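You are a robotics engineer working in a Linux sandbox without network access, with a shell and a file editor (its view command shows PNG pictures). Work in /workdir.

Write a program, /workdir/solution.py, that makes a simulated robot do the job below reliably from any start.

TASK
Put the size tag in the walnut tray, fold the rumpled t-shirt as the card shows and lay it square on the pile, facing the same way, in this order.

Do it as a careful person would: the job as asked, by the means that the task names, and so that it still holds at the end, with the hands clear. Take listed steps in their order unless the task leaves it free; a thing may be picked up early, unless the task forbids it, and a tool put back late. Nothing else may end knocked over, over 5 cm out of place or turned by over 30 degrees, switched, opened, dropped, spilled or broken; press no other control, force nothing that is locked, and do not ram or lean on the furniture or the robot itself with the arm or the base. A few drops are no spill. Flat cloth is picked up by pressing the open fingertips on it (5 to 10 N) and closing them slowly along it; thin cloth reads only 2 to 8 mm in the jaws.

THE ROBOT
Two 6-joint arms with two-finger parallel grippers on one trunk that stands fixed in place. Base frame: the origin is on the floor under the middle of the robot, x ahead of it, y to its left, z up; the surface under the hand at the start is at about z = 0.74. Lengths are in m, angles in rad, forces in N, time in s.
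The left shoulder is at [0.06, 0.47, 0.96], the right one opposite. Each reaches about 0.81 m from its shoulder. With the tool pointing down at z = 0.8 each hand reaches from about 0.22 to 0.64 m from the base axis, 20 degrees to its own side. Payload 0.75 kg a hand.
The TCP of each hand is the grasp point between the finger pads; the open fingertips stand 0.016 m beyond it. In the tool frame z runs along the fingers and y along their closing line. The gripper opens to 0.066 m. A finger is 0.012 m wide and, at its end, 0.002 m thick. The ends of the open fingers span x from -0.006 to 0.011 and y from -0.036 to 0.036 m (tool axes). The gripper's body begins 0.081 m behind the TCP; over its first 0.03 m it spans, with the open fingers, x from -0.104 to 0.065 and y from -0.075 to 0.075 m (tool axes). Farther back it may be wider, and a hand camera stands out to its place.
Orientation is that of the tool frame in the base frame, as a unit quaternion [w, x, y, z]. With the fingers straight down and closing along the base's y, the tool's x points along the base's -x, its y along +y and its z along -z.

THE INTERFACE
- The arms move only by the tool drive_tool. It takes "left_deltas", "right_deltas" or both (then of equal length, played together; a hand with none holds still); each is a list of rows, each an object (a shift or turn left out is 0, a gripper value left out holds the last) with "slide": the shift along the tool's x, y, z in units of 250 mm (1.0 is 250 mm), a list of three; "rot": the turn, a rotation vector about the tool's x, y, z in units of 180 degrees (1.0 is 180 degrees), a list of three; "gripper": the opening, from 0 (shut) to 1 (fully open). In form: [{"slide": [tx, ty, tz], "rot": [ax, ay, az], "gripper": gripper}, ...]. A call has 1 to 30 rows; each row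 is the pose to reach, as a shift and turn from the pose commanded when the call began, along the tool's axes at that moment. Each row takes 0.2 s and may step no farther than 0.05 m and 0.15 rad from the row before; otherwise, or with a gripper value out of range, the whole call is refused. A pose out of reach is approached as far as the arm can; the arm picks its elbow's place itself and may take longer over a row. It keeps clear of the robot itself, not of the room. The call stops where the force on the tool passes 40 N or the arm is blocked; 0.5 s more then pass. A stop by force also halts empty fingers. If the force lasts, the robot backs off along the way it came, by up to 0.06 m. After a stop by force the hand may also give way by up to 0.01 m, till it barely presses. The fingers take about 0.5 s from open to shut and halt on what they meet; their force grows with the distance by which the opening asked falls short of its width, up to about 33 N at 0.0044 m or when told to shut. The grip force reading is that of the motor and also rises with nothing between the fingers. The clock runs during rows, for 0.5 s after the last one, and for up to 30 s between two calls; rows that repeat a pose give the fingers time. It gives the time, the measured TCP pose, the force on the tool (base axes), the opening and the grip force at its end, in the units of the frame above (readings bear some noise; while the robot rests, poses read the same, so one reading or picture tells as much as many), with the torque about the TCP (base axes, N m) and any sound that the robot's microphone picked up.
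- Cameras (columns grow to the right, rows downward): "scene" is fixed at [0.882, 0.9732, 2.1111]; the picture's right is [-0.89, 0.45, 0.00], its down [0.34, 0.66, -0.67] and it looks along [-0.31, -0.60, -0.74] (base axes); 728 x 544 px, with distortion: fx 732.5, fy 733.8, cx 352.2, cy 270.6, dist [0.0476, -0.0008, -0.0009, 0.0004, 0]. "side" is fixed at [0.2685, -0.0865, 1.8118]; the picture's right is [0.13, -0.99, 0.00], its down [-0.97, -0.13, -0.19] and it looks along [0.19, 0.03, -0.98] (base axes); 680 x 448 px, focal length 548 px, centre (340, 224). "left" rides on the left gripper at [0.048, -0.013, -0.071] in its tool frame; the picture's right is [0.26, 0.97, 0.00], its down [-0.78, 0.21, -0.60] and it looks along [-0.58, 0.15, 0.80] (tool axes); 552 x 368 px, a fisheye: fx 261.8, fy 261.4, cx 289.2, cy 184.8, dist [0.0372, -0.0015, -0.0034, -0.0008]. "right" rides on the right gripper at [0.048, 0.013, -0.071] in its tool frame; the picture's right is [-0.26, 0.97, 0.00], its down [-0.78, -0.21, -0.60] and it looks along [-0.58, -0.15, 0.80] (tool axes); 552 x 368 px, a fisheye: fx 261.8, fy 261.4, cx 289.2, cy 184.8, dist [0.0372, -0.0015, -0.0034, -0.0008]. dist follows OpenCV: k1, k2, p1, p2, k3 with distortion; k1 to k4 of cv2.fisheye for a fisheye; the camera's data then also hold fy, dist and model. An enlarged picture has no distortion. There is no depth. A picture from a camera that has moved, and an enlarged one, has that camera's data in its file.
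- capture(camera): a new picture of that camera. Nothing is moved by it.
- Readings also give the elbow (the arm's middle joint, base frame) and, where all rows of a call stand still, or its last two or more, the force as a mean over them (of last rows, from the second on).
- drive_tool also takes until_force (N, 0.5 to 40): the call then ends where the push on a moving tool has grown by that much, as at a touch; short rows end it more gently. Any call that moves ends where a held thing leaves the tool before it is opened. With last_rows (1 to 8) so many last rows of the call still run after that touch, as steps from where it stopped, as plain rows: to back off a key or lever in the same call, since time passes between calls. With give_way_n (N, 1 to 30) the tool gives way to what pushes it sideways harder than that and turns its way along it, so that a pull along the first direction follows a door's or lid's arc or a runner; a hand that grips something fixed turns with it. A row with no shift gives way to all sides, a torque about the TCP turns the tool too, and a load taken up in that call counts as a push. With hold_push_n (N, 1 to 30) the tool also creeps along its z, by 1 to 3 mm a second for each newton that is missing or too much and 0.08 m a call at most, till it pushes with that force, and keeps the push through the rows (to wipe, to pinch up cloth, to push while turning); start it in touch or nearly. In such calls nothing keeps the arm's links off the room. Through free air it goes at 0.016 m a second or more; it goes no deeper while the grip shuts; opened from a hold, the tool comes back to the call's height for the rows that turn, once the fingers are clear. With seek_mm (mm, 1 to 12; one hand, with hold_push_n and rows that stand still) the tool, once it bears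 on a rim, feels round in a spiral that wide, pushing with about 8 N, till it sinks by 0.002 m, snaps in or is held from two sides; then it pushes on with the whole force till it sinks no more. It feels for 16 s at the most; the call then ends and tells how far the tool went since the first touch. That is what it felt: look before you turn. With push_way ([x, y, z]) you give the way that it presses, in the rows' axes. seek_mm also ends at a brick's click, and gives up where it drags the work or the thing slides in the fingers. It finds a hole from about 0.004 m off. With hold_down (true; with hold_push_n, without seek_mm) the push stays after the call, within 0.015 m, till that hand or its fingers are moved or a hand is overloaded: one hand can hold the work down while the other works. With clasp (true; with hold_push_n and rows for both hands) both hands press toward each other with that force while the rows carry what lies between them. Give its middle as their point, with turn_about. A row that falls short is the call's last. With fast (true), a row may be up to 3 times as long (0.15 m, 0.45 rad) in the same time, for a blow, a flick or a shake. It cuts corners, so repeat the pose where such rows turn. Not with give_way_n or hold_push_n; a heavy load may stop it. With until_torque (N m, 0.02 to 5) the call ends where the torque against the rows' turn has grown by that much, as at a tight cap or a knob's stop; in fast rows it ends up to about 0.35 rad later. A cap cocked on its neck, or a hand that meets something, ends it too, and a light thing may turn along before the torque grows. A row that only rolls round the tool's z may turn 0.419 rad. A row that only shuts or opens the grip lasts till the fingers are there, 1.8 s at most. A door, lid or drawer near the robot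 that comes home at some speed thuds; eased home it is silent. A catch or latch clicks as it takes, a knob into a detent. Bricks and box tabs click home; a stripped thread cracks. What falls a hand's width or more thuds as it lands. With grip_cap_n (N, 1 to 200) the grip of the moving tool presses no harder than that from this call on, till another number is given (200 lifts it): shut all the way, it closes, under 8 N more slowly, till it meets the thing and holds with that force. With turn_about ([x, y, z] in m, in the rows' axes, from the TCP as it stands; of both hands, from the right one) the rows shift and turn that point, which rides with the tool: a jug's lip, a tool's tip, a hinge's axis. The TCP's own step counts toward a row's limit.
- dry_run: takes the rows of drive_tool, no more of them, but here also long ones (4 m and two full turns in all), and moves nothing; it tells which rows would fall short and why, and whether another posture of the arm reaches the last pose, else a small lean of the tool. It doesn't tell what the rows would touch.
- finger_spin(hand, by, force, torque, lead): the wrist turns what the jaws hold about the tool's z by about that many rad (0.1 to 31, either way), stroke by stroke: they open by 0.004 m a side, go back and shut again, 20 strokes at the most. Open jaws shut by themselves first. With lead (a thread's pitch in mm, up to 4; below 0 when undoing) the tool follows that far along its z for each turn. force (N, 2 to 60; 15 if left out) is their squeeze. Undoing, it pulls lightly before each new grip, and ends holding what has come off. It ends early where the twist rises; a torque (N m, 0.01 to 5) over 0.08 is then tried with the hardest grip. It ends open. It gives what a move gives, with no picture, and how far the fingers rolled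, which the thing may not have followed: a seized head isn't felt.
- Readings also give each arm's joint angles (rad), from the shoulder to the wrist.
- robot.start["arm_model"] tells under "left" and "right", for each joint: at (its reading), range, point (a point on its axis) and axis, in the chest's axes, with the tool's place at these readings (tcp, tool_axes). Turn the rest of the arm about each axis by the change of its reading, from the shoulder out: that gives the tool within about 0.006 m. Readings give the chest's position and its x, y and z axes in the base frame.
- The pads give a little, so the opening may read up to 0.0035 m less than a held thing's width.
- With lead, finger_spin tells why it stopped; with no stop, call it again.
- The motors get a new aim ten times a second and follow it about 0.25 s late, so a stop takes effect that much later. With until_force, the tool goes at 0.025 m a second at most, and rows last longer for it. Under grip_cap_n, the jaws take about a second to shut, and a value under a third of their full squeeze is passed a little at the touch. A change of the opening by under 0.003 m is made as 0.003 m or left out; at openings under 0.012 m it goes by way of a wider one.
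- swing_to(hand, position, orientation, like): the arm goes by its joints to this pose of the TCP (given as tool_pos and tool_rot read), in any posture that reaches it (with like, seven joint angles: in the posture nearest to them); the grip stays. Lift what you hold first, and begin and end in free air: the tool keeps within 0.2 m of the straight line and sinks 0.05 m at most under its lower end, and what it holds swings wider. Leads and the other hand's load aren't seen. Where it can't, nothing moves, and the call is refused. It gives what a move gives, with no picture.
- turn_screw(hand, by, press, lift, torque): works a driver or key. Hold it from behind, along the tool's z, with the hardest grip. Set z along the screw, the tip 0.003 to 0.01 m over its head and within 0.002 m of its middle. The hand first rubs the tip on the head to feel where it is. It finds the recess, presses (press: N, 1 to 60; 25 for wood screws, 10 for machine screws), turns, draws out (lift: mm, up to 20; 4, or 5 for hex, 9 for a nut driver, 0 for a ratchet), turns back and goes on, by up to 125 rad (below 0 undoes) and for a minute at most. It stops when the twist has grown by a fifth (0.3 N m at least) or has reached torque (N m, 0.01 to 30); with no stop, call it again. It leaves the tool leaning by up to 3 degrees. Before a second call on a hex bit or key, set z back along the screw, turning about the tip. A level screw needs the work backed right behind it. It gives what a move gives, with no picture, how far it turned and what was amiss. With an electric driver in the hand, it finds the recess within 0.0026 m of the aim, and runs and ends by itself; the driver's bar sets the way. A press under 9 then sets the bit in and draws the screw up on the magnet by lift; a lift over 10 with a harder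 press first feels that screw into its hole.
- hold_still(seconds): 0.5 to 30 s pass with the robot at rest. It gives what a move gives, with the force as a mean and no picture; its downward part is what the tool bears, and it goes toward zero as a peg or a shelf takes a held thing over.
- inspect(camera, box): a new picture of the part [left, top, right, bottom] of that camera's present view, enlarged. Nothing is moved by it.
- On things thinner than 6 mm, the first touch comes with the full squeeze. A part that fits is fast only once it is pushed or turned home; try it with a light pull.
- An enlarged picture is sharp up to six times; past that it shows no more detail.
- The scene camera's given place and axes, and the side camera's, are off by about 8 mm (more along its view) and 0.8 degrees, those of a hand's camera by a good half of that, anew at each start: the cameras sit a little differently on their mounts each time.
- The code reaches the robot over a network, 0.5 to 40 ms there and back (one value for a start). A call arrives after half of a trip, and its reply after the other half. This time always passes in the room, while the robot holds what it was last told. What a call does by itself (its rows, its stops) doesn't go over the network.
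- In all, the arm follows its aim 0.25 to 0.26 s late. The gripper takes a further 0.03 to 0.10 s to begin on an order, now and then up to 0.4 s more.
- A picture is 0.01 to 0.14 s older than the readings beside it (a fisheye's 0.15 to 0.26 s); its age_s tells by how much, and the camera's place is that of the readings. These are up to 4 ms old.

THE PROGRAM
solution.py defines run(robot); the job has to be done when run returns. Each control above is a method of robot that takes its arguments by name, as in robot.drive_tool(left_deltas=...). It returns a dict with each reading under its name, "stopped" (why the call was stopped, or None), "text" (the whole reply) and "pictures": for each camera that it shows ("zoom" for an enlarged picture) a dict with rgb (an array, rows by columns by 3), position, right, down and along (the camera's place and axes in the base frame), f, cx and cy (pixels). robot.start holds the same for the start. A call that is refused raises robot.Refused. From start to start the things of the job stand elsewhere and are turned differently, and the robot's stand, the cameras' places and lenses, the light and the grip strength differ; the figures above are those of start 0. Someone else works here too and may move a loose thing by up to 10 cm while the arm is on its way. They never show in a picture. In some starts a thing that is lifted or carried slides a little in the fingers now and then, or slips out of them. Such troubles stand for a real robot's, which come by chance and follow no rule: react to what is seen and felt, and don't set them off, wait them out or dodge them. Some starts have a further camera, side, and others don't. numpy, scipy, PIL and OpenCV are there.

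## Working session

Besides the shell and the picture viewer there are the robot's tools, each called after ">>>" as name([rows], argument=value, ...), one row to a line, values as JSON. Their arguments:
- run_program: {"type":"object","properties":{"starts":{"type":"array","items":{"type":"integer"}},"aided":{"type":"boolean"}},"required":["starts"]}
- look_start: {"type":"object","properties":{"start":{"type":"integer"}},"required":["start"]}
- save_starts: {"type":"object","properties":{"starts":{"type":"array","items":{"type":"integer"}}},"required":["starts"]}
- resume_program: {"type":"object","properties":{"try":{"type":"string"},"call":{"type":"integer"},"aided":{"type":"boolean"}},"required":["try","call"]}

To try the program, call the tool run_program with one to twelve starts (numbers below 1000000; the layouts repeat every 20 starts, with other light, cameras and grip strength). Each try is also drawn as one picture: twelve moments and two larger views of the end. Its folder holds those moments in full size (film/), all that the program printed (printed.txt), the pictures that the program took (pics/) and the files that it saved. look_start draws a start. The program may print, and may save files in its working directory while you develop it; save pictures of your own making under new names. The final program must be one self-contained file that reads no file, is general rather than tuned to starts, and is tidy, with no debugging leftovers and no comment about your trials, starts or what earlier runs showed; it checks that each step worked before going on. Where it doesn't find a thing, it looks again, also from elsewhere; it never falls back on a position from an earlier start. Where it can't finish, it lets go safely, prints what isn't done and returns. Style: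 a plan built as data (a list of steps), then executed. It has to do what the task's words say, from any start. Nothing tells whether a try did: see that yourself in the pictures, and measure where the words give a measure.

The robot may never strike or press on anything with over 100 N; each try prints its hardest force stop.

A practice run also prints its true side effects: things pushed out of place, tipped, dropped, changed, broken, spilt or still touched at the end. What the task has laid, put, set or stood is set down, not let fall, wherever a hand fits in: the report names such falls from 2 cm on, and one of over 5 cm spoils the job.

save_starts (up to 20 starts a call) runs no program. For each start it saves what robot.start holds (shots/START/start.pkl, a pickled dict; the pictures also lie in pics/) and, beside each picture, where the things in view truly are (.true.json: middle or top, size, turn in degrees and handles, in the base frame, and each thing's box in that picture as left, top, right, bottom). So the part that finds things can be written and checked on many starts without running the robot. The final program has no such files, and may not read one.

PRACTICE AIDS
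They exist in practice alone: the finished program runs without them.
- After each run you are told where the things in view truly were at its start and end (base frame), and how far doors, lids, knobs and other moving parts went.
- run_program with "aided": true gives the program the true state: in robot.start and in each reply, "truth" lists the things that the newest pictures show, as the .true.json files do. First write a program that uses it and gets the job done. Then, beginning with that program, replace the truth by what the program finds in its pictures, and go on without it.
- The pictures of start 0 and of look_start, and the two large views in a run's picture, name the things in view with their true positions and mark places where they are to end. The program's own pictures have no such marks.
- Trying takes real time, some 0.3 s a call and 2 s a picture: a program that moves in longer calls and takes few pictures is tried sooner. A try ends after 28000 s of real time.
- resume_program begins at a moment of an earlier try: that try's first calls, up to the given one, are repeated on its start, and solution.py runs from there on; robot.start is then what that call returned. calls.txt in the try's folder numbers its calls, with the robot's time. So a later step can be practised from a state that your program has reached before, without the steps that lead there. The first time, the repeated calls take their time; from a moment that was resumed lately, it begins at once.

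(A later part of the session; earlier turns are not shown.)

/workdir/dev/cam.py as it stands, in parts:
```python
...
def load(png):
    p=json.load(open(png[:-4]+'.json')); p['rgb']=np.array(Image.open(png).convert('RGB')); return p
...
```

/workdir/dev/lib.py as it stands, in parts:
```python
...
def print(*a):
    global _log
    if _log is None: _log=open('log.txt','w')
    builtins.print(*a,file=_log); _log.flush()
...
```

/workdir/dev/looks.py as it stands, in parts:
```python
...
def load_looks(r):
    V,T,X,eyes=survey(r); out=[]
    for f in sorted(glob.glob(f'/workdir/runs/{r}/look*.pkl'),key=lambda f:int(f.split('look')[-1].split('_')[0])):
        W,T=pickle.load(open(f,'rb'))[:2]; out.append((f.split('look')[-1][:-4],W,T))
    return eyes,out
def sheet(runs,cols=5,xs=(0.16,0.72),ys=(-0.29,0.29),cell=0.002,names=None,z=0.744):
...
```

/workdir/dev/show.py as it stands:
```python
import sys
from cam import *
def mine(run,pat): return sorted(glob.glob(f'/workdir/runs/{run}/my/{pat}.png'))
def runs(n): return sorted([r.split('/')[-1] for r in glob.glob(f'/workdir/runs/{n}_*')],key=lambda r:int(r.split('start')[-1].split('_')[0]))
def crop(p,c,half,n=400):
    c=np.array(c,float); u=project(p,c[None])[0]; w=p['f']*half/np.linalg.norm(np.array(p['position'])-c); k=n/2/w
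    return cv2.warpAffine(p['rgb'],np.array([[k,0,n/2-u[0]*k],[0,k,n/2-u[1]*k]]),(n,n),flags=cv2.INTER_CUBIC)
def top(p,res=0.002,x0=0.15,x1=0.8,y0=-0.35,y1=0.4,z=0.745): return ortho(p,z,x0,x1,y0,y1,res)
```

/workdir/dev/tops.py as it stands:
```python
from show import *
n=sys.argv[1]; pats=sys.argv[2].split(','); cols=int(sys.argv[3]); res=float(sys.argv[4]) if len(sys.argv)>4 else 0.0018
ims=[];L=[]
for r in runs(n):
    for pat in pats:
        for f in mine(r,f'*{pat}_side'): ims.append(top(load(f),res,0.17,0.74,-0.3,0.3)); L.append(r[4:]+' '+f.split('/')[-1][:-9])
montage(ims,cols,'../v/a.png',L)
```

```bash
cd /workdir/dev; cat looks.py; cat t_map.py; cat mock.py; python3 looks.py 017 7 53 31 48 29 11; for k in 8 33 53; do echo "--- $k"; grep -v "^press\|^poses" ../runs/017_start$k/log.txt | cut -c1-330; done
```

```text
from t_map import *
import sys
def load_looks(r):
    V,T,X,eyes=survey(r); out=[]
    for f in sorted(glob.glob(f'/workdir/runs/{r}/look*.pkl'),key=lambda f:int(f.split('look')[-1].split('_')[0])):
        W,T=pickle.load(open(f,'rb'))[:2]; out.append((f.split('look')[-1][:-4],W,T))
    return eyes,out
def sheet(runs,cols=5,xs=(0.16,0.72),ys=(-0.29,0.29),cell=0.002,names=None,z=0.744):
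    ims=[];lab=[]
    for r in runs:
        eyes,L=load_looks(r); g=C.Grid(xs,ys,cell)
        if names: L=[l for l in L if any(n in l[0] for n in names)]
        for k in range(cols if not names else len(L)):
            if k<len(L):
                im=flip(rgb_of(g,L[k][1],eyes,z)); im=np.clip(im.astype(float)**0.85*2.6,0,255).astype(np.uint8); ims.append(im); lab.append(r[4:].replace('start','')+' '+L[k][0])
            else: ims.append(np.zeros((4,4,3),np.uint8)); lab.append('')
    montage(ims,cols,'/workdir/v/a.png',lab)
if __name__=='__main__':
    sheet([f'{sys.argv[1]}_start{k}' for k in sys.argv[3:]],int(sys.argv[2]))
from t_cal import *
import os,glob
def survey(r):
    f=f'/workdir/runs/{r}/cal.pkl'
    if not os.path.exists(f):
        if r.startswith('011'): arms,V,T=views_of(r)
        else: V,T=pickle.load(open(f'/workdir/runs/{r}/survey.pkl','rb'))[:2]
        F={h:C.clear_field([v for v in V if v.hand==h]) for h in C.HANDS}; X=C.calibrate(V,F); pickle.dump((V,T,X),open(f,'wb'))
    V,T,X=pickle.load(open(f,'rb'))
    return V,T,X,{h:C.Eye([v for v in V if v.hand==h]) for h in C.HANDS}
def rgb_of(grid,V,eyes,z=0.742):
    L=[grid.sample(v,v.rgb,z,eyes[v.hand].field) for v in V]; w=np.array([np.where(s>0.5,s,0)**24 for _,s in L])
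    return ((np.array([l for l,_ in L])*w[...,None]).sum(0)/(w.sum(0)[...,None]+1e-20)).astype(np.uint8)
def flip(a): return np.ascontiguousarray(a[::-1,::-1])
def pix(grid,P): return np.round((np.array(grid.xy.shape[:2])-1-(np.asarray(P)[...,:2]-grid.origin)/grid.cell)[...,::-1]).astype(np.int32)
def edge(im,m,col): m=flip(m).astype(np.uint8); im[(m>0)&(cv2.erode(m,np.ones((3,3)))==0)]=col
if __name__=='__main__':
    ims=[]
    for r in ['014_start20','011_start6','011_start27','011_start12']:
        V,T,X,eyes=survey(r); g=C.Grid((0.12,0.9),(-0.72,0.6),0.003); t0=time.time(); ch=C.Chart(g,V,eyes,0.742); print(r,len(X),eyes['left'].table,eyes['right'].table,time.time()-t0)
        im=flip(rgb_of(g,V,eyes)); edge(im,ch.footprint,(255,0,255)); ims.append(im)
        ims.append(flip(np.clip(128+np.dstack([ch.green*250,ch.green*250,ch.blue*300]),0,255).astype(np.uint8)))
        ims.append(flip(np.clip(200+ch.light*120,0,255).astype(np.uint8)))
    montage(ims,3,'../v/a.png')
"""kinematic stand-in: replays a run's survey, then shows a drawn flat shirt; checks the row limits"""
import sys,os,pickle,runpy,numpy as np,cv2,types
sys.path.insert(0,'/workdir/dev')
import core as C
from scipy.spatial.transform import Rotation as Rot
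class Refused(Exception): pass
class Mock:
    Refused=Refused
    def __init__(s,run,looks=None):
        s.V,s.T=pickle.load(open(f'/workdir/runs/{run}/cal.pkl','rb'))[:2]; s.k=0; s.t=0; s.looks=looks or []
        if 'shirt' not in s.T: s.T['shirt']=s.T['rumpled green t-shirt']
        s.pose={h:C.frame_of(C.mirrored(h,0.3,0.15,1.05,0,0)) for h in C.HANDS}; s.g={h:0.066 for h in C.HANDS}; s.start=s.state(); s.start['pictures']={}
        s.field={h:C.clear_field([v for v in s.V if v.hand==h]) for h in C.HANDS}; s.calls=0
    def state(s):
        d={'clock':round(s.t,1),'stopped':None,'text':''}
        for h in C.HANDS:
            p,R=s.pose[h]; p=p.copy(); p[2]=max(p[2]+0.005,0.757)
            d[h+'_tool_pos']=p; d[h+'_tool_rot']=np.roll(Rot.from_matrix(R).as_quat(),1); d[h+'_opening']=s.g[h]; d[h+'_force']=[0,0,0]; d[h+'_finger_force']=0; d[h+'_joint angles']=[0]*7
        return d
    def drive_tool(s,**k):
        n=set(); s.calls+=1
        for h in C.HANDS:
            rows=k.get(h+'_deltas')
            if not rows: continue
            n.add(len(rows)); p0,R0=s.pose[h]; p,R=p0,R0
            for r in rows:
                q=p0+R0@np.array(r['slide'])*0.25; Q=R0@C.turn(np.array(r['rot'])*np.pi)
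                if np.linalg.norm(q-p)>0.05 or np.linalg.norm(C.rotvec_of(R.T@Q))>0.15: raise Refused(f'step {h} {np.linalg.norm(q-p)} {np.linalg.norm(C.rotvec_of(R.T@Q))}')
                p,R=q,Q
                if 'gripper' in r: s.g[h]=max(0.003,r['gripper']*0.066)
            s.pose[h]=(p,R)
        assert len(n)==1 and max(n)<=30
        s.t+=0.5+0.2*max(n); return s.state()
    def swing_to(s,**k): return s.state()
    def capture(s,camera):
        v=[v for v in s.V if v.hand==camera][min(s.k//2,len(s.V)//2-1)]; s.k+=1; T=dict(s.T); st=s.state(); p,R=st[camera+'_tool_pos'],s.pose[camera][1]; rgb=v.rgb
        if s.k<=len(s.V): p,R=v.arm.forward(v.joints)
        ax=v.mount_axes@R.T; pic=dict(rgb=rgb,position=p+R@v.mount_place,right=ax[0],down=ax[1],along=ax[2],f=v.focal[0],fy=v.focal[1],cx=v.centre[0],cy=v.centre[1],dist=v.lens[3::-1])
        if s.k>len(s.V):
            w=C.View(camera,v.arm,pic,p,R); rgb=np.zeros_like(rgb); rgb[:]=(180,165,135)
            import inspect; name=[f.frame.f_locals.get('name') for f in inspect.stack(0) if f.function=='look']; name=name[0] if name else 'pass1'; N='N' in open('log.txt').read().split('edge')[1].split('\n')[1]
            half=np.array([(0,0),(0,.155),(.24,.155),(.235,.185),(.32,.235),(.385,.13),(.405,.068),(.42,.054),(.41,0)]); xh=float(os.environ.get('XH',0.26)); F=C.Box((xh,0),0,(1,1)); M=np.array([(0,-.155),(0,.155),(.32,.235),(.32,-.235),(.41,0)])
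            if N and name!='pass1': F=C.Box((xh+0.38,0),np.pi,(1,1))
            if name in('horn','sidepass'): F=C.Box((0.44,-0.12),np.pi/2,(1,1)); M=M[[1,0,3,2,4]]
            if name in('strip','hem','turn','turn1','turn2'): half[:,1]=np.minimum(half[:,1],0.0925)
            if name in('hem','turn','turn1','turn2'): half[:,0]=np.maximum(half[:,0],0.2)
            if name=='turn1': F=C.Box((0.43,-0.21),np.pi/2,(1,1))
            if name in('turn','turn2'): F=C.Box((xh-0.18,0),0,(1,1))
            P=np.r_[half,half[::-1]*[1,-1]]; P=F.world(*P.T); M=np.c_[F.world(*M.T),np.full(5,0.74)].tolist()
            P=np.vstack([np.linspace(a,b,12) for a,b in zip(P,np.roll(P,-1,0))]); cv2.fillPoly(rgb,[w.pixels(np.c_[P,np.full(len(P),0.744)]).astype(np.int32)],(55,110,70)); pic['rgb']=rgb
            T['shirt']=dict(T['shirt'],neck=M[4],own_corners=M[:4])
        return {'pictures':{camera:pic},'truth':list(T.values())}
if __name__=='__main__':
    d='/tmp/mock_start'+sys.argv[2]; os.makedirs(d,exist_ok=True); os.chdir(d); m=Mock(sys.argv[1])
    runpy.run_path('/workdir/solution.py')['run'](m); print('calls',m.calls,'t',m.t); print(open('log.txt').read()[-int(sys.argv[3]):])
--- 8
edge 0.19500000000000006 t 17.4
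F1 lift
pinch 37.7 {'left': (0.0027, array([ 0.0004, -0.0012,  0.0012])), 'right': (0.0032, array([0.0005, 0.0044, 0.0037]))}
hung True [0.0019, 0.0032] {'left': array([ 0.0034, -0.0019,  0.0006,  0.0006,  0.0005, -0.0016]), 'right': array([ 0.0063,  0.0035,  0.0037, -0.0008,  0.009 ,  0.0085])}
== pass1 t 54.1 own [[0.292, -0.134, 0.741], [0.27, 0.154, 0.745], [0.565, 0.193, 0.741], [0.548, -0.238, 0.747]] neck [0.638, -0.038, 0.742] open 0.79 top 0.768
shoulder [-0.0417 -0.0426] [0.125 0.125] 0.12753403082200376
pinch 64.9 {'left': (0.0038, array([ 0.0013, -0.0061,  0.0033])), 'right': (0.003, array([0.0013, 0.0031, 0.0033]))}
hung True [0.0038, 0.0027] {'left': array([-0.001 , -0.0063,  0.0027, -0.0013,  0.2957, -0.1258]), 'right': array([ 0.0017,  0.0052,  0.0033, -0.0067,  0.303 ,  0.1874])}
== shoulders t 79.5 own [[0.276, -0.15, 0.742], [0.272, 0.162, 0.752], [0.562, 0.176, 0.741], [0.555, -0.144, 0.771]] neck [0.657, -0.002, 0.742] open 0.82 top 0.775
pinch 91.0 {'left': (0.003, array([ 0.0028, -0.0059,  0.0007])), 'right': (0.0035, array([0.0014, 0.0045, 0.0035]))}
hung True [0.0027, 0.0032] {'left': array([ 0.0081, -0.0018,  0.    ,  0.0051,  0.004 ,  0.0001]), 'right': array([ 0.0067, -0.0005,  0.0028, -0.0054,  0.0056,  0.0042])}
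corners {'left': array([0.0018, 0.0035, 0.0021, 0.0035, 0.0053, 0.0088]), 'right': array([ 0.0021, -0.0022,  0.0048,  0.0013,  0.0068, -0.0024])}
== hempass t 109.3 own [[0.262, -0.082, 0.749], [0.267, 0.063, 0.756], [0.56, 0.19, 0.741], [0.558, -0.163, 0.741]] neck [0.651, -0.019, 0.742] open 0.75 top 0.77
sleeve left [0.2741 0.2026]
pinch 120.4 {'left': (0.0024, array([ 0.0016, -0.0038,  0.0024]))}
laid [ 0.0029  0.0017 -0.0025  0.0086  0.3009 -0.2967] 0.0024
sleeve right [0.324  0.1663]
pinch 134.8 {'right': (0.0032, array([0.0003, 0.0047, 0.0033]))}
laid [0.0021 0.0019 0.0046 0.0023 0.2358 0.2439] 0.003
== strip t 144.2 own [[0.261, -0.086, 0.742], [0.273, 0.056, 0.762], [0.547, 0.011, 0.761], [0.577, -0.101, 0.752]] neck [0.653, -0.017, 0.742] open 0.55 top 0.786
strip [ 0.4594 -0.0079] -0.5726230265793564 [0.3779 0.2129] 0.3961713009070873
pinch 154.5 {'left': (0.0046, array([ 0.004 , -0.0041,  0.0037])), 'right': (0.0032, array([0.0044, 0.0054, 0.0056]))}
laid 0.014 {'left': array([ 0.0017, -0.0036,  0.0076,  0.0074,  0.2408, -0.0679]), 'right': array([0.0016, 0.0017, 0.0053, 0.0049, 0.121 , 0.1237])} [0.0041, 0.0027]
== hem t 171.1 own [[0.588, -0.095, 0.772], [0.619, 0.062, 0.764], [0.557, 0.015, 0.754], [0.577, -0.104, 0.751]] neck [0.654, -0.017, 0.742] open 0.31 top 0.787
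packet [ 0.5436 -0.0066] 1.0670790969530277 [0.2057 0.2195] [0.2271 0.2305]
pinch 177.2 {'left': (0.0, array([ 0.0058, -0.0022,  0.0066])), 'right': (0.0019, array([0.0055, 0.0031, 0.007 ]))}
hung True [0.0, 0.0019] {'left': array([-0.0013, -0.0053,  0.0075, -0.0066,  0.6586, -0.7257]), 'right': array([ 0.0008,  0.0071,  0.0028, -0.0003,  0.0049, -0.0541])}
== turn1 t 194.0 own [[0.287, 0.156, 0.752], [0.395, 0.137, 0.749], [0.365, 0.161, 0.769], [0.24, 0.163, 0.748]] neck [0.301, 0.161, 0.744] open 0.19 top 0.835
packet [0.3584 0.1447] 134.08489234499024 [0.1708 0.1796] [0.1893 0.1929]
CRASH Traceback (most recent call last):
  File "/workdir/dev/devkit.py", line 35, in run
    try: f(Spy(robot))
         ~^^^^^^^^^^^^
  File "solution.py", line 22, in run
    x.turn((0.43,x.y0+0.0),-np.pi/2,1); x.look('turn1',z=0.752); x.turn((xh+0.03,x.y0),0,-1,swap=True); x.look('turn2',z=0.752)
                                                                 ~~~~~~^^^^^^^^^^^^^^^^^^^^^^^^^^^^^^^
  File "/workdir/dev/devkit.py", line 152, in turn
    P.sort(key=lambda p:p[0] if swap else -p[1]); pinch(b,{h:(p,B.angle+np.pi/2) for h,p in zip(HANDS,P)},grip=grip,over=0.87)
                                                  ~~~~~^^^^^^^^^^^^^^^^^^^^^^^^^^^^^^^^^^^^^^^^^^^^^^^^^^^^^^^^^^^^^^^^^^^^^^^
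  File "/workdir/dev/core.py", line 632, in pinch
    raise Failed("the cloth lies out of reach")
core.Failed: the cloth lies out of reach

real 1040
--- 33
edge 0.20400000000000007 t 17.1
F2 lift
pinch 36.2 {'left': (0.0031, array([ 0.0028, -0.0018,  0.002 ])), 'right': (0.0035, array([0.0014, 0.0025, 0.0018]))}
hung True [0.0024, 0.0033] {'left': array([ 0.0071,  0.0002,  0.0011,  0.0056,  0.0061, -0.0003]), 'right': array([ 0.0055,  0.0032,  0.0007, -0.003 ,  0.0073,  0.0063])}
== pass1 t 52.2 own [[0.319, -0.155, 0.742], [0.263, 0.153, 0.747], [0.601, 0.18, 0.744], [0.545, -0.175, 0.764]] neck [0.645, -0.069, 0.742] open 0.8 top 0.767
shoulder [-0.0356 -0.0552] [0.125 0.125] 0.12806240307783065
pinch 58.7 {'left': (0.0022, array([ 0.0022, -0.0038,  0.0057])), 'right': (0.0026, array([0.0012, 0.0033, 0.0019]))}
hung True [0.0022, 0.0026] {'left': array([ 0.0002, -0.0025,  0.0043,  0.0027,  0.2962, -0.1293]), 'right': array([-0.0003,  0.0035,  0.0026, -0.0003,  0.291 ,  0.1248])}
== shoulders t 72.8 own [[0.273, -0.15, 0.743], [0.275, 0.157, 0.75], [0.568, 0.175, 0.741], [0.545, -0.126, 0.765]] neck [0.679, 0.016, 0.742] open 0.84 top 0.777
side left {'right': array([0.0274, 0.1393]), 'left': array([0.3   , 0.1614])}
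pinch 85.8 {'right': (0.0046, array([0.0042, 0.0029, 0.0001])), 'left': (0.0057, array([ 0.0015, -0.006 ,  0.0041]))}
laid {'right': array([-0.0003,  0.0021, -0.0023,  0.0056,  0.0062, -0.0048]), 'left': array([ 0.0011, -0.0019,  0.0012, -0.0008,  0.1791, -0.2379])} [0.0029, 0.0055]
side right {'left': array([0.024 , 0.1427]), 'right': array([0.3   , 0.1608])}
  STOPPED drive_tool 93.2 stopped in row 9 (left hand): the arm was blocked (arm near the other arm); the commanded pose is now the measured one
  STOPPED drive_tool 95.7 stopped in row 9 (left hand): the arm was blocked (hand on the other arm); the commanded pose is now the measured one
  STOPPED drive_tool 99.0 stopped in row 13 (left hand): the arm was blocked (hand on the other arm); the commanded pose is now the measured one
pinch 100.3 {'left': (0.0, array([0.2037, 0.1688, 0.0637])), 'right': (0.0, array([-0.1517,  0.1047,  0.0533]))}
  STOPPED drive_tool 102.3 stopped in row 7 (left hand): the arm was blocked (hand on the other arm); the commanded pose is now the measured one
laid {'left': array([0.1999, 0.1322, 0.0305, 0.2806, 0.0365, 0.1323]), 'right': array([-0.1301,  0.0153,  0.0195,  0.1359, -0.05  , -0.0222])} [0.0, 0.0]
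realign {'left': array([-0.001 ,  0.0025,  0.0036, -0.0024,  0.0083, -0.0078]), 'right': array([-0.0011, -0.0028, -0.0017, -0.0081, -0.0101,  0.0048])}
   after {'left': array([ 0.0006,  0.0005, -0.0064,  0.0014, -0.009 ,  0.0083]), 'right': array([ 0.0001, -0.001 , -0.0071, -0.0038, -0.012 , -0.0081])}
== strip t 111.8 own [[0.264, -0.139, 0.742], [0.285, 0.075, 0.778], [0.572, 0.069, 0.762], [0.544, -0.126, 0.764]] neck [0.678, 0.022, 0.742] open 0.71 top 0.78
strip [ 0.4768 -0.016 ] -0.4822409227866652 [0.4091 0.2592] 0.41996515555981984
pinch 122.3 {'left': (0.0044, array([ 0.0051, -0.0041,  0.006 ])), 'right': (0.0026, array([ 0.0026, -0.0003,  0.0009]))}
laid 0.014 {'left': array([-0.0018, -0.0003, -0.0029, -0.0015,  0.5252, -0.1755]), 'right': array([-0.004 , -0.001 , -0.0097, -0.0037,  0.4006,  0.0547])} [0.004, 0.0024]
realign {'left': array([ 0.0016,  0.0042,  0.0005,  0.0091,  0.001 , -0.0047]), 'right': array([ 0.0005, -0.0017,  0.0018, -0.0052,  0.0165, -0.0079])}
   after {'left': array([ 0.0004,  0.0011, -0.0051,  0.0047, -0.0117,  0.0054]), 'right': array([-0.0003,  0.0002, -0.0047, -0.001 , -0.0052, -0.0122])}
== hem t 135.8 own [[0.609, -0.077, 0.748], [0.649, 0.083, 0.771], [0.581, 0.07, 0.761], [0.559, -0.131, 0.758]] neck [0.679, 0.031, 0.742] open 0.39 top 0.785
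packet [ 0.5744 -0.0121] -0.1915916529771235 [0.2063 0.2669] [0.2201 0.3143]
pinch 141.6 {'left': (0.0033, array([ 0.0055, -0.0006,  0.0059])), 'right': (0.002, array([ 0.0029, -0.0005,  0.0031]))}
hung True [0.0029, 0.0018] {'left': array([ 0.0074,  0.0024,  0.0098,  0.0017,  0.7316, -0.7864]), 'right': array([ 0.0022,  0.0026, -0.0011, -0.0123,  0.0028, -0.0572])}
== turn1 t 159.2 own [[0.365, 0.15, 0.741], [0.589, 0.124, 0.742], [0.535, 0.103, 0.751], [0.301, 0.137, 0.77]] neck [0.503, 0.203, 0.742] open 0.42 top 0.779
packet [0.4638 0.0933] 85.09023545702341 [0.2271 0.2753] [0.2494 0.3238]
pinch 166.4 {'left': (0.002, array([ 0.0045, -0.0019,  0.0063])), 'right': (0.0, array([0.0013, 0.0054, 0.0038]))}
hung True [0.002, 0.0] {'left': array([0.0056, 0.0006, 0.0023, 0.0231, 0.0053, 0.06  ]), 'right': array([-0.0001,  0.0005, -0.0007, -0.0051, -0.0021, -0.1191])}
== turn2 t 181.0 own [[0.373, 0.157, 0.742], [0.577, 0.102, 0.743], [0.513, 0.099, 0.747], [0.431, 0.152, 0.78]] neck [0.505, 0.203, 0.742] open 0.32 top 0.798
packet [0.4627 0.1119] 50.678709846017696 [0.2178 0.2403] [0.2416 0.2638]
pinch 188.5 {'right': (0.0033, array([0.0026, 0.0012, 0.0016]))}
real 978
--- 53
edge 0.20400000000000007 t 16.7
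N2 lift
pinch 43.5 {'left': (0.0041, array([-0.0039, -0.0041,  0.0017])), 'right': (0.0035, array([-0.0001,  0.0024,  0.0013]))}
hung True [0.0035, 0.0032] {'left': array([ 0.0114, -0.0001,  0.0012,  0.0082,  0.0138, -0.0075]), 'right': array([ 0.0045,  0.0052,  0.0009, -0.0015,  0.0032,  0.0092])}
== pass1 t 59.2 own [[0.307, -0.151, 0.75], [0.278, 0.152, 0.742], [0.582, 0.202, 0.742], [0.543, -0.176, 0.763]] neck [0.631, -0.044, 0.742] open 0.78 top 0.769
pinch 71.0 {'left': (0.0055, array([ 0.0002, -0.0039,  0.0027])), 'right': (0.0061, array([ 0.0019,  0.0012, -0.0019]))}
hung True [0.0032, 0.0055] {'left': array([-0.005 , -0.0112,  0.0035, -0.0166, -0.003 , -0.0073]), 'right': array([-0.0048,  0.0099,  0.0068,  0.0134,  0.1074,  0.068 ])}
== sidepass t 84.7 own [[0.324, -0.142, 0.768], [0.588, -0.101, 0.762], [0.601, 0.165, 0.75], [0.311, 0.039, 0.741]] neck [0.394, 0.171, 0.742] open 0.73 top 0.778
pinch 96.1 {'left': (0.0035, array([ 0.0031, -0.0044,  0.0066])), 'right': (0.0035, array([0.0041, 0.0013, 0.0024]))}
hung True [0.0032, 0.0029] {'left': array([-0.0009, -0.004 ,  0.0035, -0.0068,  0.2359, -0.0048]), 'right': array([-0.0014,  0.0081,  0.0074,  0.0009,  0.2388,  0.0195])}
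corners {'left': array([ 0.0022, -0.0018,  0.0064,  0.004 ,  0.2388, -0.0634]), 'right': array([ 0.0032,  0.0012,  0.0054, -0.0084,  0.2461,  0.0718])}
== hempass t 113.1 own [[0.634, 0.124, 0.742], [0.569, -0.107, 0.75], [0.391, -0.087, 0.751], [0.298, 0.077, 0.75]] neck [0.336, -0.17, 0.742] open 0.54 top 0.785
sleeve left [0.258  0.2115]
pinch 123.0 {'left': (0.0029, array([ 0.0036, -0.0034,  0.0034]))}
laid [ 0.0041 -0.0014  0.0063  0.001   0.2447 -0.4132] 0.0029
sleeve right [0.3462 0.0418]
pinch 137.5 {'right': (0.0032, array([0.0005, 0.0033, 0.0021]))}
CRASH Traceback (most recent call last):
  File "/workdir/dev/devkit.py", line 35, in run
    try: f(Spy(robot))
         ~^^^^^^^^^^^^
  File "solution.py", line 26, in run
    x.hem_pass(min(0.69,x.edge+0.44),True); x.look('hempass'); x.sleeves('tip' if K%40<20 else 0.285); x.look('strip')
                                                               ~~~~~~~~~^^^^^^^^^^^^^^^^^^^^^^^^^^^^^
  File "/workdir/dev/devkit.py", line 128, in sleeves
    W={h:s.arc(h,F.world(p[0],k*y),0.35*(p[1]-y))}; b.move(W,step=0.035); log('laid',b.pose(h)-W[h][-1],b.opening(h)); let_go(b,[h],0.4); s.park(h)
                                                    ~~~~~~^^^^^^^^^^^^^^
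  File "/workdir/dev/core.py", line 494, in move
    rows += [self._settled(wanted, width) for wanted in self._between(last, goals, step)]
             ~~~~~~~~~~~~~^^^^^^^^^^^^^^^
  File "/workdir/dev/core.py", line 515, in _settled
    raise Failed("no room or reach for " + " and ".join(f"the {h} hand at {np.round(p[:3], 2)}" for h, p in wanted.items()))
core.Failed: no room or reach for the right hand at [ 0.41 -0.21  0.72]

real 725
```

View /workdir/v/a.png

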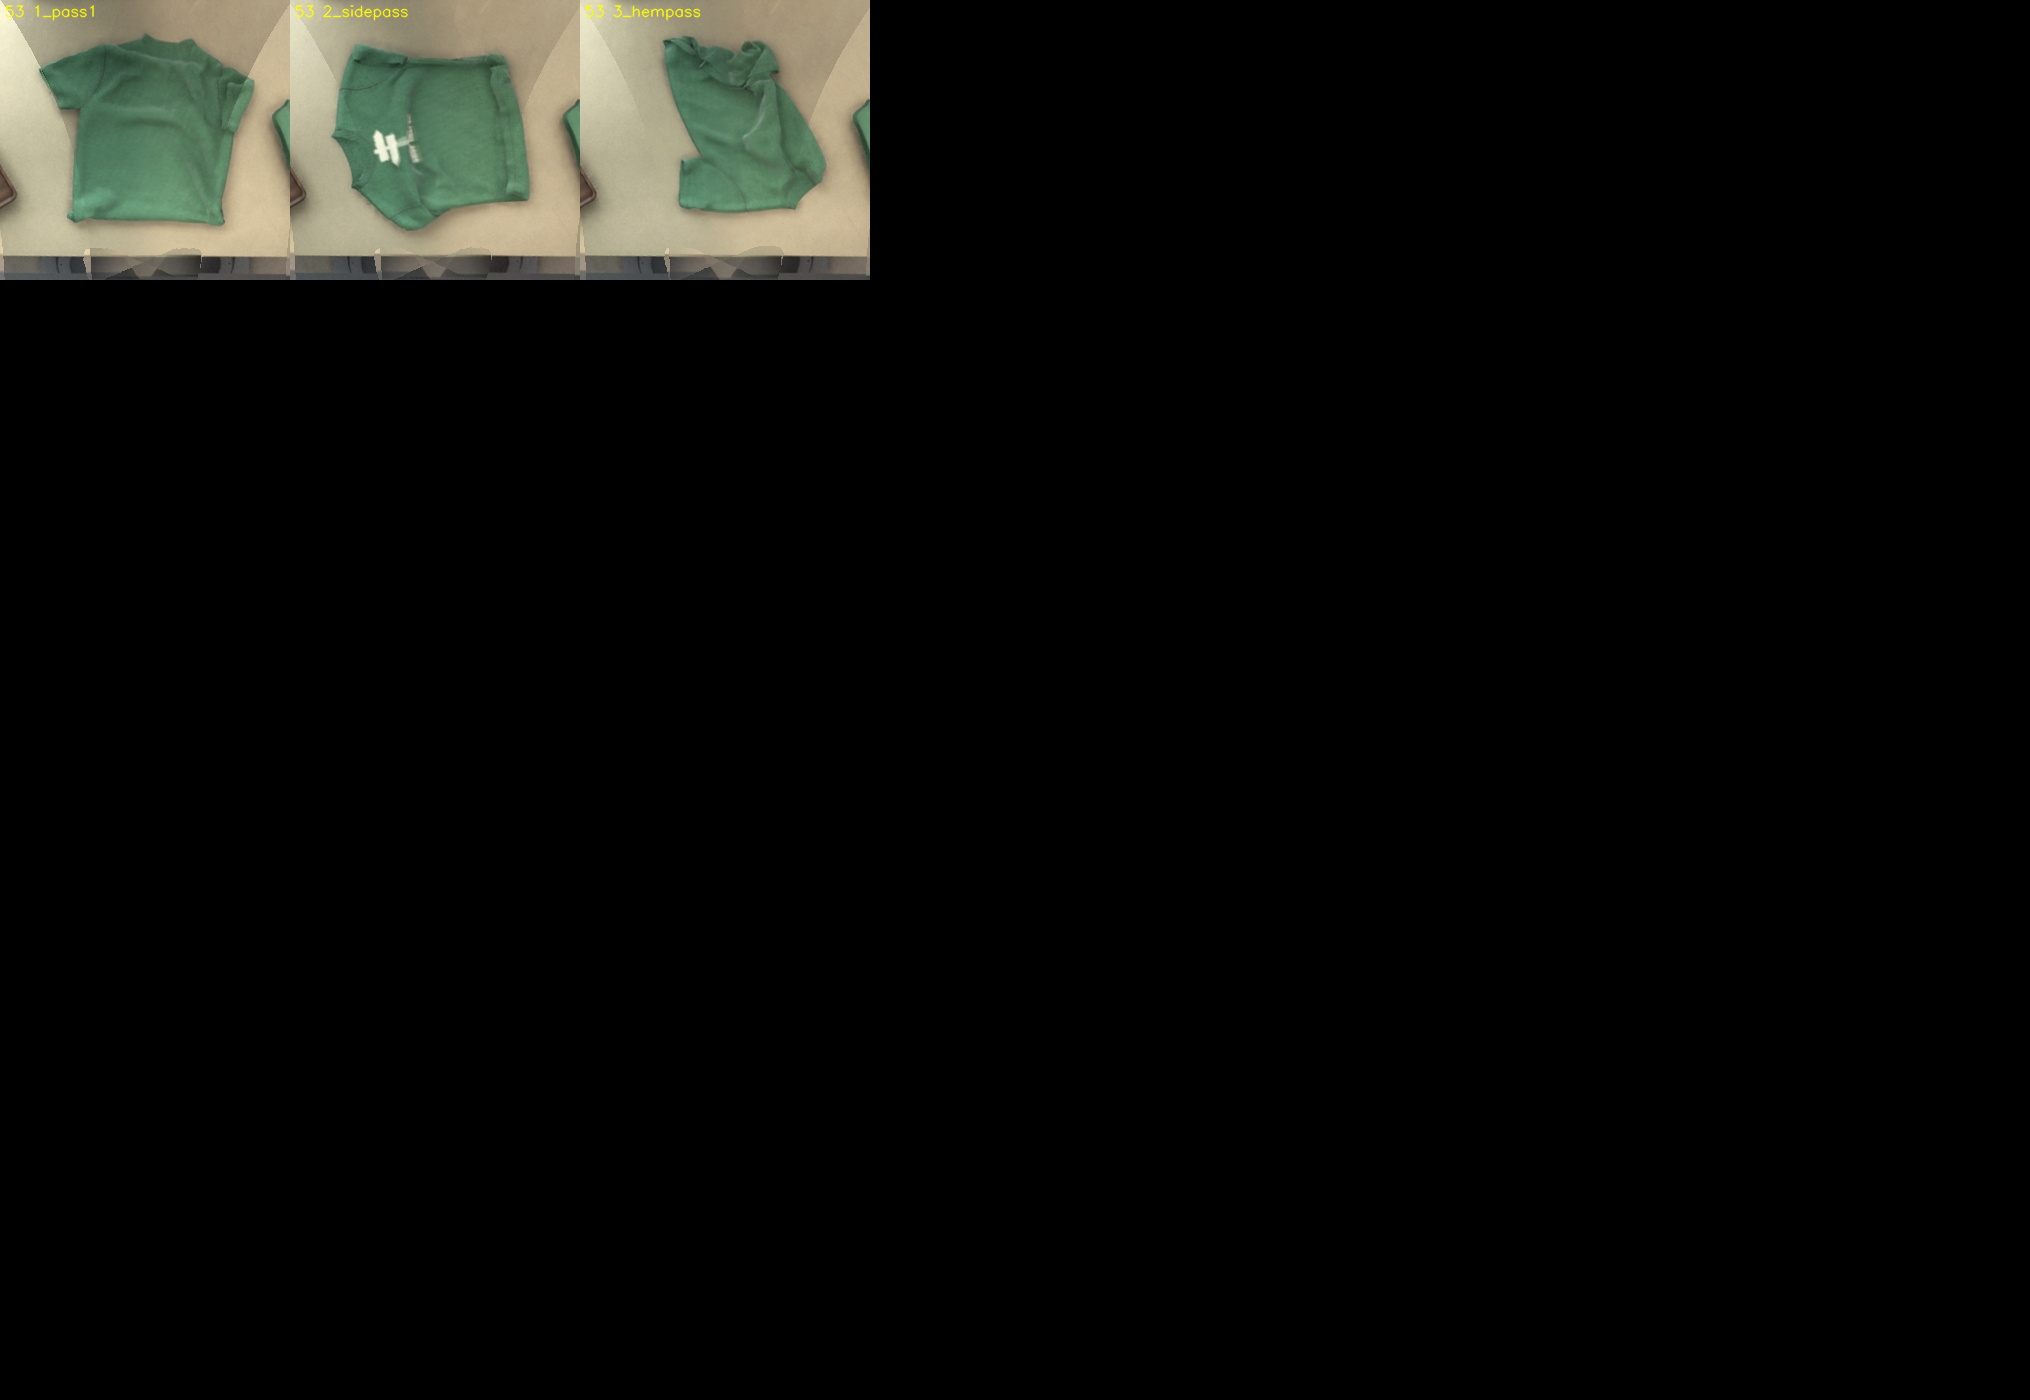

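```bash
cd /workdir/dev; which gcc cc g++ clang tcc rustc go; python3 -c "import numba" ; cat > /tmp/s.py <<'E'
import sys; sys.path.insert(0,'/workdir/dev')
from looks import *
for r in ['015_start53','015_start11','015_start31','015_start51']:
    eyes,L=load_looks(r); print(r,[(l[0],l[2]['shirt']['top_z'] if 'shirt' in l[2] else None) for l in L])
sheet(['015_start53','015_start11'],6,xs=(0.2,0.72),ys=(-0.26,0.26),cell=0.0016)
T=load_looks('017_start33')[1][0][2]; print(T['shirt']); print(T['top']); print([k for k in T])
E
python3 /tmp/s.py; cat cam.py | sed -n '/def montage/,$p' | head -30
```

```text
015_start53 [('1_pass1', 0.765), ('2_spread', 0.762), ('3_left', 0.77), ('4_right', 0.772), ('5_hem', 0.804)]
015_start11 [('1_pass1', 0.774), ('2_spread', 0.772), ('3_left', 0.775), ('4_right', 0.793), ('5_hem', 0.793)]
015_start31 [('1_pass1', 0.779), ('2_spread', 0.782), ('3_left', 0.781)]
015_start51 [('1_pass1', 0.77), ('2_spread', 0.782), ('3_left', 0.787), ('4_right', 0.792), ('5_hem', 0.792)]
{'name': 'rumpled green t-shirt', 'centre': [0.455, -0.028, 0.746], 'corners': [[0.263, 0.153, 0.747], [0.268, -0.159, 0.748], [0.56, -0.215, 0.744], [0.593, 0.189, 0.745]], 'top_z': 0.767, 'own_corners': [[0.319, -0.155, 0.742], [0.263, 0.153, 0.747], [0.601, 0.18, 0.744], [0.545, -0.175, 0.764]], 'lies_open': 0.8, 'neck': [0.645, -0.069, 0.742]}
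{'name': 'folded green t-shirt', 'centre': [0.419, -0.367, 0.771], 'size': [0.189, 0.229, 0.021], 'yaw': -72.0, 'tilt': 0, 'foot_top_z': [0.761, 0.782]}
['size tag', 'shirt', 'walnut tray', 'top', 'bottom', 'folding card']
def montage(ims,cols,path,labels=None):
    h=max(i.shape[0] for i in ims); w=max(i.shape[1] for i in ims); rows=(len(ims)+cols-1)//cols
    M=np.zeros((rows*h,cols*w,3),np.uint8)
    for k,im in enumerate(ims):
        if im.ndim==2: im=np.dstack([im]*3)
        im=np.ascontiguousarray(im).copy()
        if labels: cv2.putText(im,str(labels[k]),(4,16),cv2.FONT_HERSHEY_SIMPLEX,0.5,(255,255,0),1,cv2.LINE_AA)
        M[k//cols*h:k//cols*h+im.shape[0],k%cols*w:k%cols*w+im.shape[1]]=im
    Image.fromarray(M).save(path)
def pics(run,cam='*'):
    return sorted(glob.glob(f'/workdir/runs/{run}/pics/*_{cam}.png'))which: no gcc in (/usr/local/sbin:/usr/local/bin:/usr/sbin:/usr/bin:/sbin:/bin)
which: no cc in (/usr/local/sbin:/usr/local/bin:/usr/sbin:/usr/bin:/sbin:/bin)
which: no g++ in (/usr/local/sbin:/usr/local/bin:/usr/sbin:/usr/bin:/sbin:/bin)
which: no clang in (/usr/local/sbin:/usr/local/bin:/usr/sbin:/usr/bin:/sbin:/bin)
which: no tcc in (/usr/local/sbin:/usr/local/bin:/usr/sbin:/usr/bin:/sbin:/bin)
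which: no rustc in (/usr/local/sbin:/usr/local/bin:/usr/sbin:/usr/bin:/sbin:/bin)
which: no go in (/usr/local/sbin:/usr/local/bin:/usr/sbin:/usr/bin:/sbin:/bin)
Traceback (most recent call last):
  File "<string>", line 1, in <module>
    import numba
ModuleNotFoundError: No module named 'numba'
```

View /workdir/v/a.png

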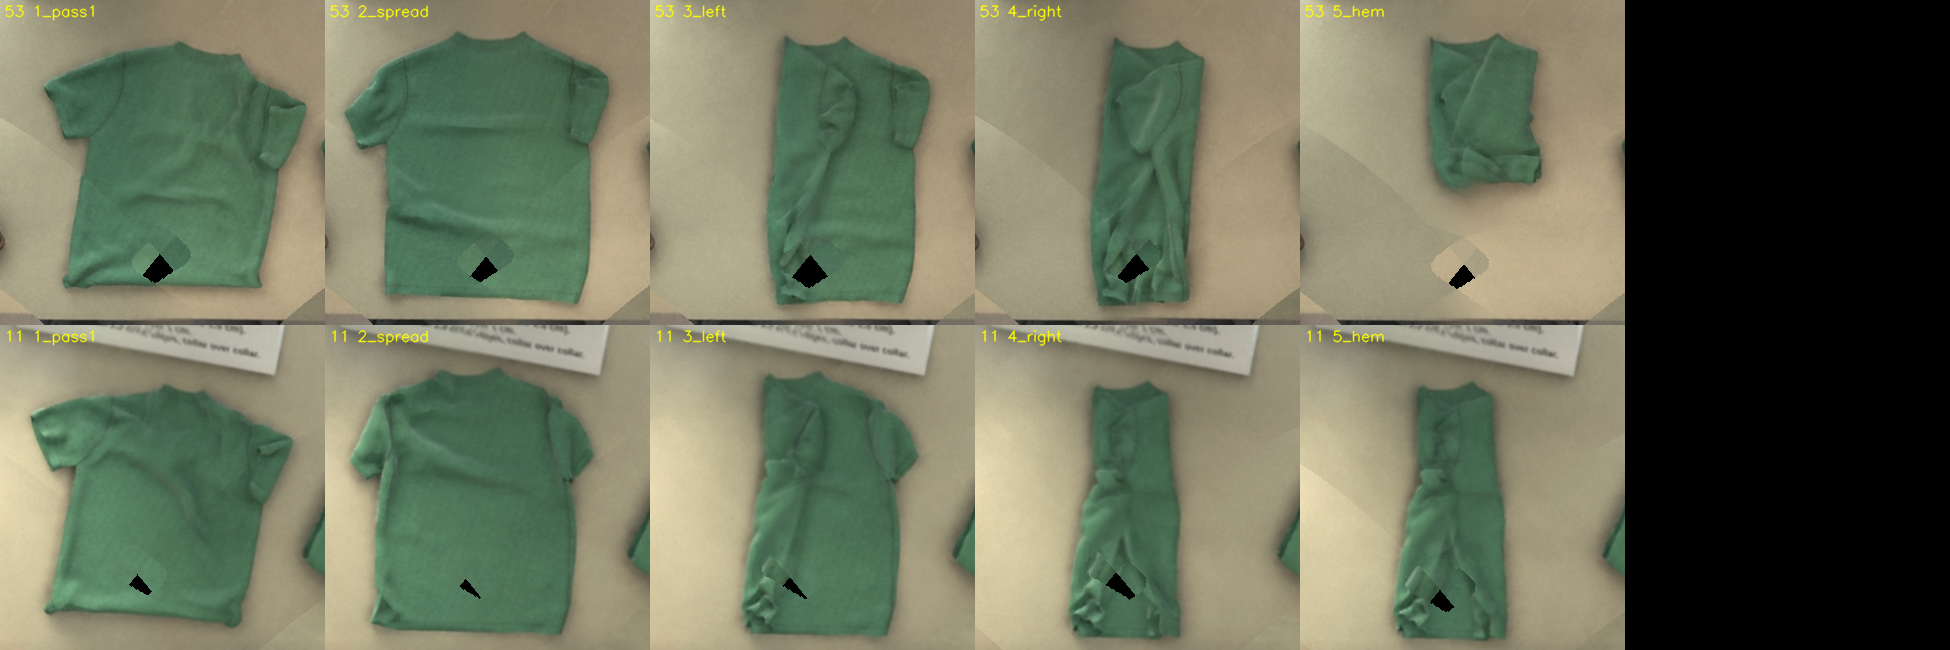

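```bash
cd /workdir; grep -h STOPPED runs/01*/log.txt | sed 's/[0-9.]\+//g' | sort | uniq -c | sort -rn | head; grep -h "note" runs/017*/log.txt | sed 's/[0-9.]\+//g' | sort | uniq -c | sort -rn | head -5 | cut -c1-300; grep -B8 "^pinch 177.2" runs/017_start8/log.txt | cut -c1-330;  ls shots/0 shots/0/pics; cat > /tmp/s.py <<'E'
import json,glob,numpy as np
for k in range(20):
    T={}
    for f in glob.glob(f'/workdir/shots/{k}/**/*.true.json',recursive=True):
        d=json.load(open(f)); d=d['things'] if isinstance(d,dict) else d
        for t in d: T[t['name']+('T' if t.get('centre',[0,0,0])[2]>0.76 and t['name'].startswith('folded') else '')]=t
    c=T['folding card']; p=T['folded green t-shirtT']; t=T['walnut tray']
    if k==0: print(list(T),c,[v for v in T.values() if 'top' in v])
    a=np.radians(c['yaw']); ax=np.array([[np.cos(a),np.sin(a)],[-np.sin(a),np.cos(a)]]); P=np.array(c['centre'][:2])+np.array([[1,1],[1,-1],[-1,1],[-1,-1]])*np.array(c['size'][:2])/2@ax; P=P[np.argsort(P[:,0])[:2]]
    print(k,'card front',P.round(3).tolist(),'pile',p['centre'][:2],p['yaw']+90,'tray',t['centre'][:2],t['yaw'])
E
python3 /tmp/s.py
```

```text
     10   STOPPED drive_tool  stopped in row  (right hand): the force on the tool passed its limit at  N (the readings are from after the stop) (hand on the other arm); the commanded pose is now the measured one
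      5   STOPPED drive_tool  stopped in row  (left hand): the force on the tool passed its limit at  N (the readings are from after the stop) (hand on the other arm); the commanded pose is now the measured one
      3   STOPPED drive_tool  stopped in row  (left hand): the arm was blocked (hand on the other arm); the commanded pose is now the measured one
      3   STOPPED drive_tool  stopped in row  (left hand): the arm was blocked (arm near the other arm); the commanded pose is now the measured one
      1   STOPPED drive_tool  stopped in row  (left hand): the force on the tool passed its limit at  N (the readings are from after the stop); the commanded pose is now the measured one
      3   note  ["right hand out of reach, approached as far as the arm can: row  (row : the arm would meet the robot's body; short by  m and  rad)"]
      1   note  ['left hand out of reach, approached as far as the arm can: row  (row : the arm would meet the other arm; short by  m and  rad)']
      1   note  ['left hand out of reach, approached as far as the arm can: row  (row : the arm would meet the other arm; short by  m and  rad)', 'right hand out of reach, approached as far as the arm can: row  (row : the arm would meet the other arm; short by  m and  rad)']
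poses {'left': array([ 0.2851,  0.068 ,  0.7571, -1.5668,  0.0016, -0.4   ]), 'right': array([ 0.2836, -0.081 ,  0.757 ,  1.5563,  0.0064,  0.44  ])}
press {'left': (array([ 0.0038, -0.0034,  0.004 ]), 0.006, [0.1, 1.0, 12.6]), 'right': (array([0.0032, 0.0052, 0.0055]), 0.0075, [-1.8, -2.1, 14.9])}
pinch 154.5 {'left': (0.0046, array([ 0.004 , -0.0041,  0.0037])), 'right': (0.0032, array([0.0044, 0.0054, 0.0056]))}
laid 0.014 {'left': array([ 0.0017, -0.0036,  0.0076,  0.0074,  0.2408, -0.0679]), 'right': array([0.0016, 0.0017, 0.0053, 0.0049, 0.121 , 0.1237])} [0.0041, 0.0027]
== hem t 171.1 own [[0.588, -0.095, 0.772], [0.619, 0.062, 0.764], [0.557, 0.015, 0.754], [0.577, -0.104, 0.751]] neck [0.654, -0.017, 0.742] open 0.31 top 0.787
packet [ 0.5436 -0.0066] 1.0670790969530277 [0.2057 0.2195] [0.2271 0.2305]
poses {'left': array([ 0.4472,  0.0851,  0.757 , -1.5874, -0.004 , -0.24  ]), 'right': array([ 0.4504, -0.1025,  0.757 ,  1.561 ,  0.0027,  0.28  ])}
press {'left': (array([ 0.0034, -0.0036,  0.0066]), 0.0086, [1.0, -0.2, 10.4]), 'right': (array([0.0039, 0.0027, 0.0073]), 0.0093, [-2.5, -3.0, 12.7])}
pinch 177.2 {'left': (0.0, array([ 0.0058, -0.0022,  0.0066])), 'right': (0.0019, array([0.0055, 0.0031, 0.007 ]))}
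shots/0:
pics
start.pkl

shots/0/pics:
000_left.json
000_left.png
000_left.true.json
000_right.json
000_right.png
000_right.true.json
000_scene.json
000_scene.png
000_scene.true.json
000_side.json
000_side.png
000_side.true.jsonTraceback (most recent call last):
  File "/tmp/s.py", line 7, in <module>
    c=T['folding card']; p=T['folded green t-shirtT']; t=T['walnut tray']
      ~^^^^^^^^^^^^^^^^
KeyError: 'folding card'
```

```bash
cd /workdir; python3 -c "
import json
d=json.load(open('shots/0/pics/000_scene.true.json')); print(json.dumps(d)[:2200])"
```

```text
{"time_s": 0.0, "things": [{"name": "size tag", "centre": [0.476, -0.416, 0.791], "size": [0.09, 0.04, 0.018], "yaw": -61.0, "tilt": 0, "foot_top_z": [0.782, 0.8], "box": [230, 197, 266, 222]}, {"name": "walnut tray", "top": [0.371, 0.249, 0.745], "size": [0.114, 0.114], "yaw": -74.0}, {"name": "rumpled green t-shirt", "centre": [0.363, 0.039, 0.773], "corners": [[0.259, 0.096, 0.751], [0.336, -0.075, 0.752], [0.444, 0.029, 0.81], [0.415, 0.139, 0.745]], "top_z": 0.843, "own_corners": [[0.317, -0.043, 0.742], [0.282, 0.13, 0.745], [0.353, 0.107, 0.741], [0.368, 0.018, 0.741]], "lies_open": 0.18, "neck": [0.375, 0.106, 0.742], "box": [333, 287, 417, 365]}, {"name": "folded green t-shirt", "centre": [0.501, -0.411, 0.771], "size": [0.189, 0.229, 0.021], "yaw": -66.0, "tilt": 0, "foot_top_z": [0.761, 0.782], "box": [192, 185, 289, 254]}, {"name": "folded green t-shirt", "centre": [0.508, -0.404, 0.75], "size": [0.189, 0.229, 0.021], "yaw": -68.0, "tilt": 0, "foot_top_z": [0.738, 0.762], "box": [194, 216, 290, 262]}, {"name": "walnut tray", "centre": [0.371, 0.249, 0.751], "size": [0.13, 0.13, 0.022], "yaw": -74.0, "tilt": 0, "foot_top_z": [0.74, 0.762], "box": [369, 359, 448, 429]}]}
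```

```bash
cd /workdir; cat > /tmp/s.py <<'E'
import json,glob,numpy as np,pickle,sys
sys.path.insert(0,'/workdir/dev'); import core
seen=set()
for f in sorted(glob.glob('/workdir/runs/01[1457]*/cal.pkl')):
    k=int(f.split('start')[1].split('/')[0].split('_')[0])%20
    if k in seen: continue
    T=pickle.load(open(f,'rb'))[1]
    if 'folding card' not in T: print(k,list(T)); continue
    seen.add(k); c=T['folding card']
    a=np.radians(c['yaw']); ax=np.array([[np.cos(a),np.sin(a)],[-np.sin(a),np.cos(a)]]); P=np.array(c['centre'][:2])+np.array([[1,1],[1,-1],[-1,1],[-1,-1]])*np.array(c['size'][:2])/2@ax; P=P[np.argsort(P[:,0])[:2]]
    print(k,'card front',P.round(3).tolist(),c['size'],c['tilt'])
for k in range(20):
    T={}
    for f in glob.glob(f'/workdir/shots/{k}/**/*.true.json',recursive=True):
        for t in json.load(open(f))['things']:
            if 'centre' in t: T[t['name']+('T' if t['centre'][2]>0.76 and t['name'].startswith('folded') else '')]=t
    p=T['folded green t-shirtT']; t=T['walnut tray']; s=T['rumpled green t-shirt']
    print(k,'pile',p['centre'][:2],p['yaw']+90,'tray',t['centre'][:2],t['yaw'],'heap',s['centre'][:2],'A',s['own_corners'][1][:2],'B',s['own_corners'][0][:2],T.get('folding card',{}).get('centre'))
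E
python3 /tmp/s.py; ls dev/tops.py; ls v | head -40
```

```text
0 card front [[0.717, 0.194], [0.724, -0.226]] [0.42, 0.193, 0.265] 0
12 card front [[0.642, -0.111], [0.779, 0.286]] [0.42, 0.193, 0.265] 0
18 card front [[0.709, 0.144], [0.731, -0.276]] [0.42, 0.193, 0.265] 0
7 card front [[0.607, -0.172], [0.694, 0.238]] [0.42, 0.193, 0.265] 0
13 card front [[0.726, 0.235], [0.77, -0.183]] [0.42, 0.193, 0.265] 0
6 card front [[0.63, 0.126], [0.703, -0.288]] [0.42, 0.193, 0.265] 0
11 card front [[0.634, -0.175], [0.714, 0.238]] [0.42, 0.193, 0.265] 0
8 card front [[0.615, 0.195], [0.681, -0.22]] [0.42, 0.193, 0.265] 0
16 card front [[0.624, -0.083], [0.697, -0.497]] [0.42, 0.193, 0.265] 0
2 card front [[0.674, 0.279], [0.703, -0.14]] [0.42, 0.193, 0.265] 0
9 ['size tag', 'shirt', 'walnut tray', 'top', 'bottom']
9 ['size tag', 'shirt', 'top', 'bottom', 'walnut tray']
0 pile [0.501, -0.411] 24.0 tray [0.371, 0.249] -74.0 heap [0.363, 0.039] A [0.282, 0.13] B [0.317, -0.043] None
1 pile [0.452, -0.287] -5.0 tray [0.458, 0.407] -74.0 heap [0.498, 0.158] A [0.424, 0.255] B [0.445, 0.079] None
2 pile [0.421, -0.307] 31.0 tray [0.437, 0.401] -106.0 heap [0.441, 0.088] A [0.401, 0.203] B [0.366, 0.03] None
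3 pile [0.409, -0.263] -23.0 tray [0.353, 0.361] -57.0 heap [0.364, 0.058] A [0.283, 0.149] B [0.318, -0.024] [0.748, -0.122, 0.873]
4 pile [0.568, -0.344] -5.0 tray [0.498, 0.335] -127.0 heap [0.561, 0.097] A [0.5, 0.202] B [0.5, 0.025] None
5 pile [0.45, -0.436] -19.0 tray [0.339, 0.183] -120.0 heap [0.489, -0.126] A [0.42, -0.026] B [0.433, -0.202] None
6 pile [0.387, -0.363] -6.0 tray [0.411, 0.28] -89.0 heap [0.414, -0.03] A [0.342, 0.068] B [0.36, -0.107] None
7 pile [0.509, -0.4] 27.0 tray [0.416, 0.365] -57.0 heap [0.49, 0.068] A [0.433, 0.175] B [0.425, -0.001] None
8 pile [0.525, -0.356] -1.0 tray [0.351, 0.353] -79.0 heap [0.443, 0.085] A [0.412, 0.203] B [0.364, 0.033] [0.743, 0.002, 0.873]
dev/tops.py
a.png
b.png
scene0.png
scene1.png
side0.png
side1.pngTraceback (most recent call last):
  File "/tmp/s.py", line 17, in <module>
    p=T['folded green t-shirtT']; t=T['walnut tray']; s=T['rumpled green t-shirt']
                                    ~^^^^^^^^^^^^^^^
KeyError: 'walnut tray'
```

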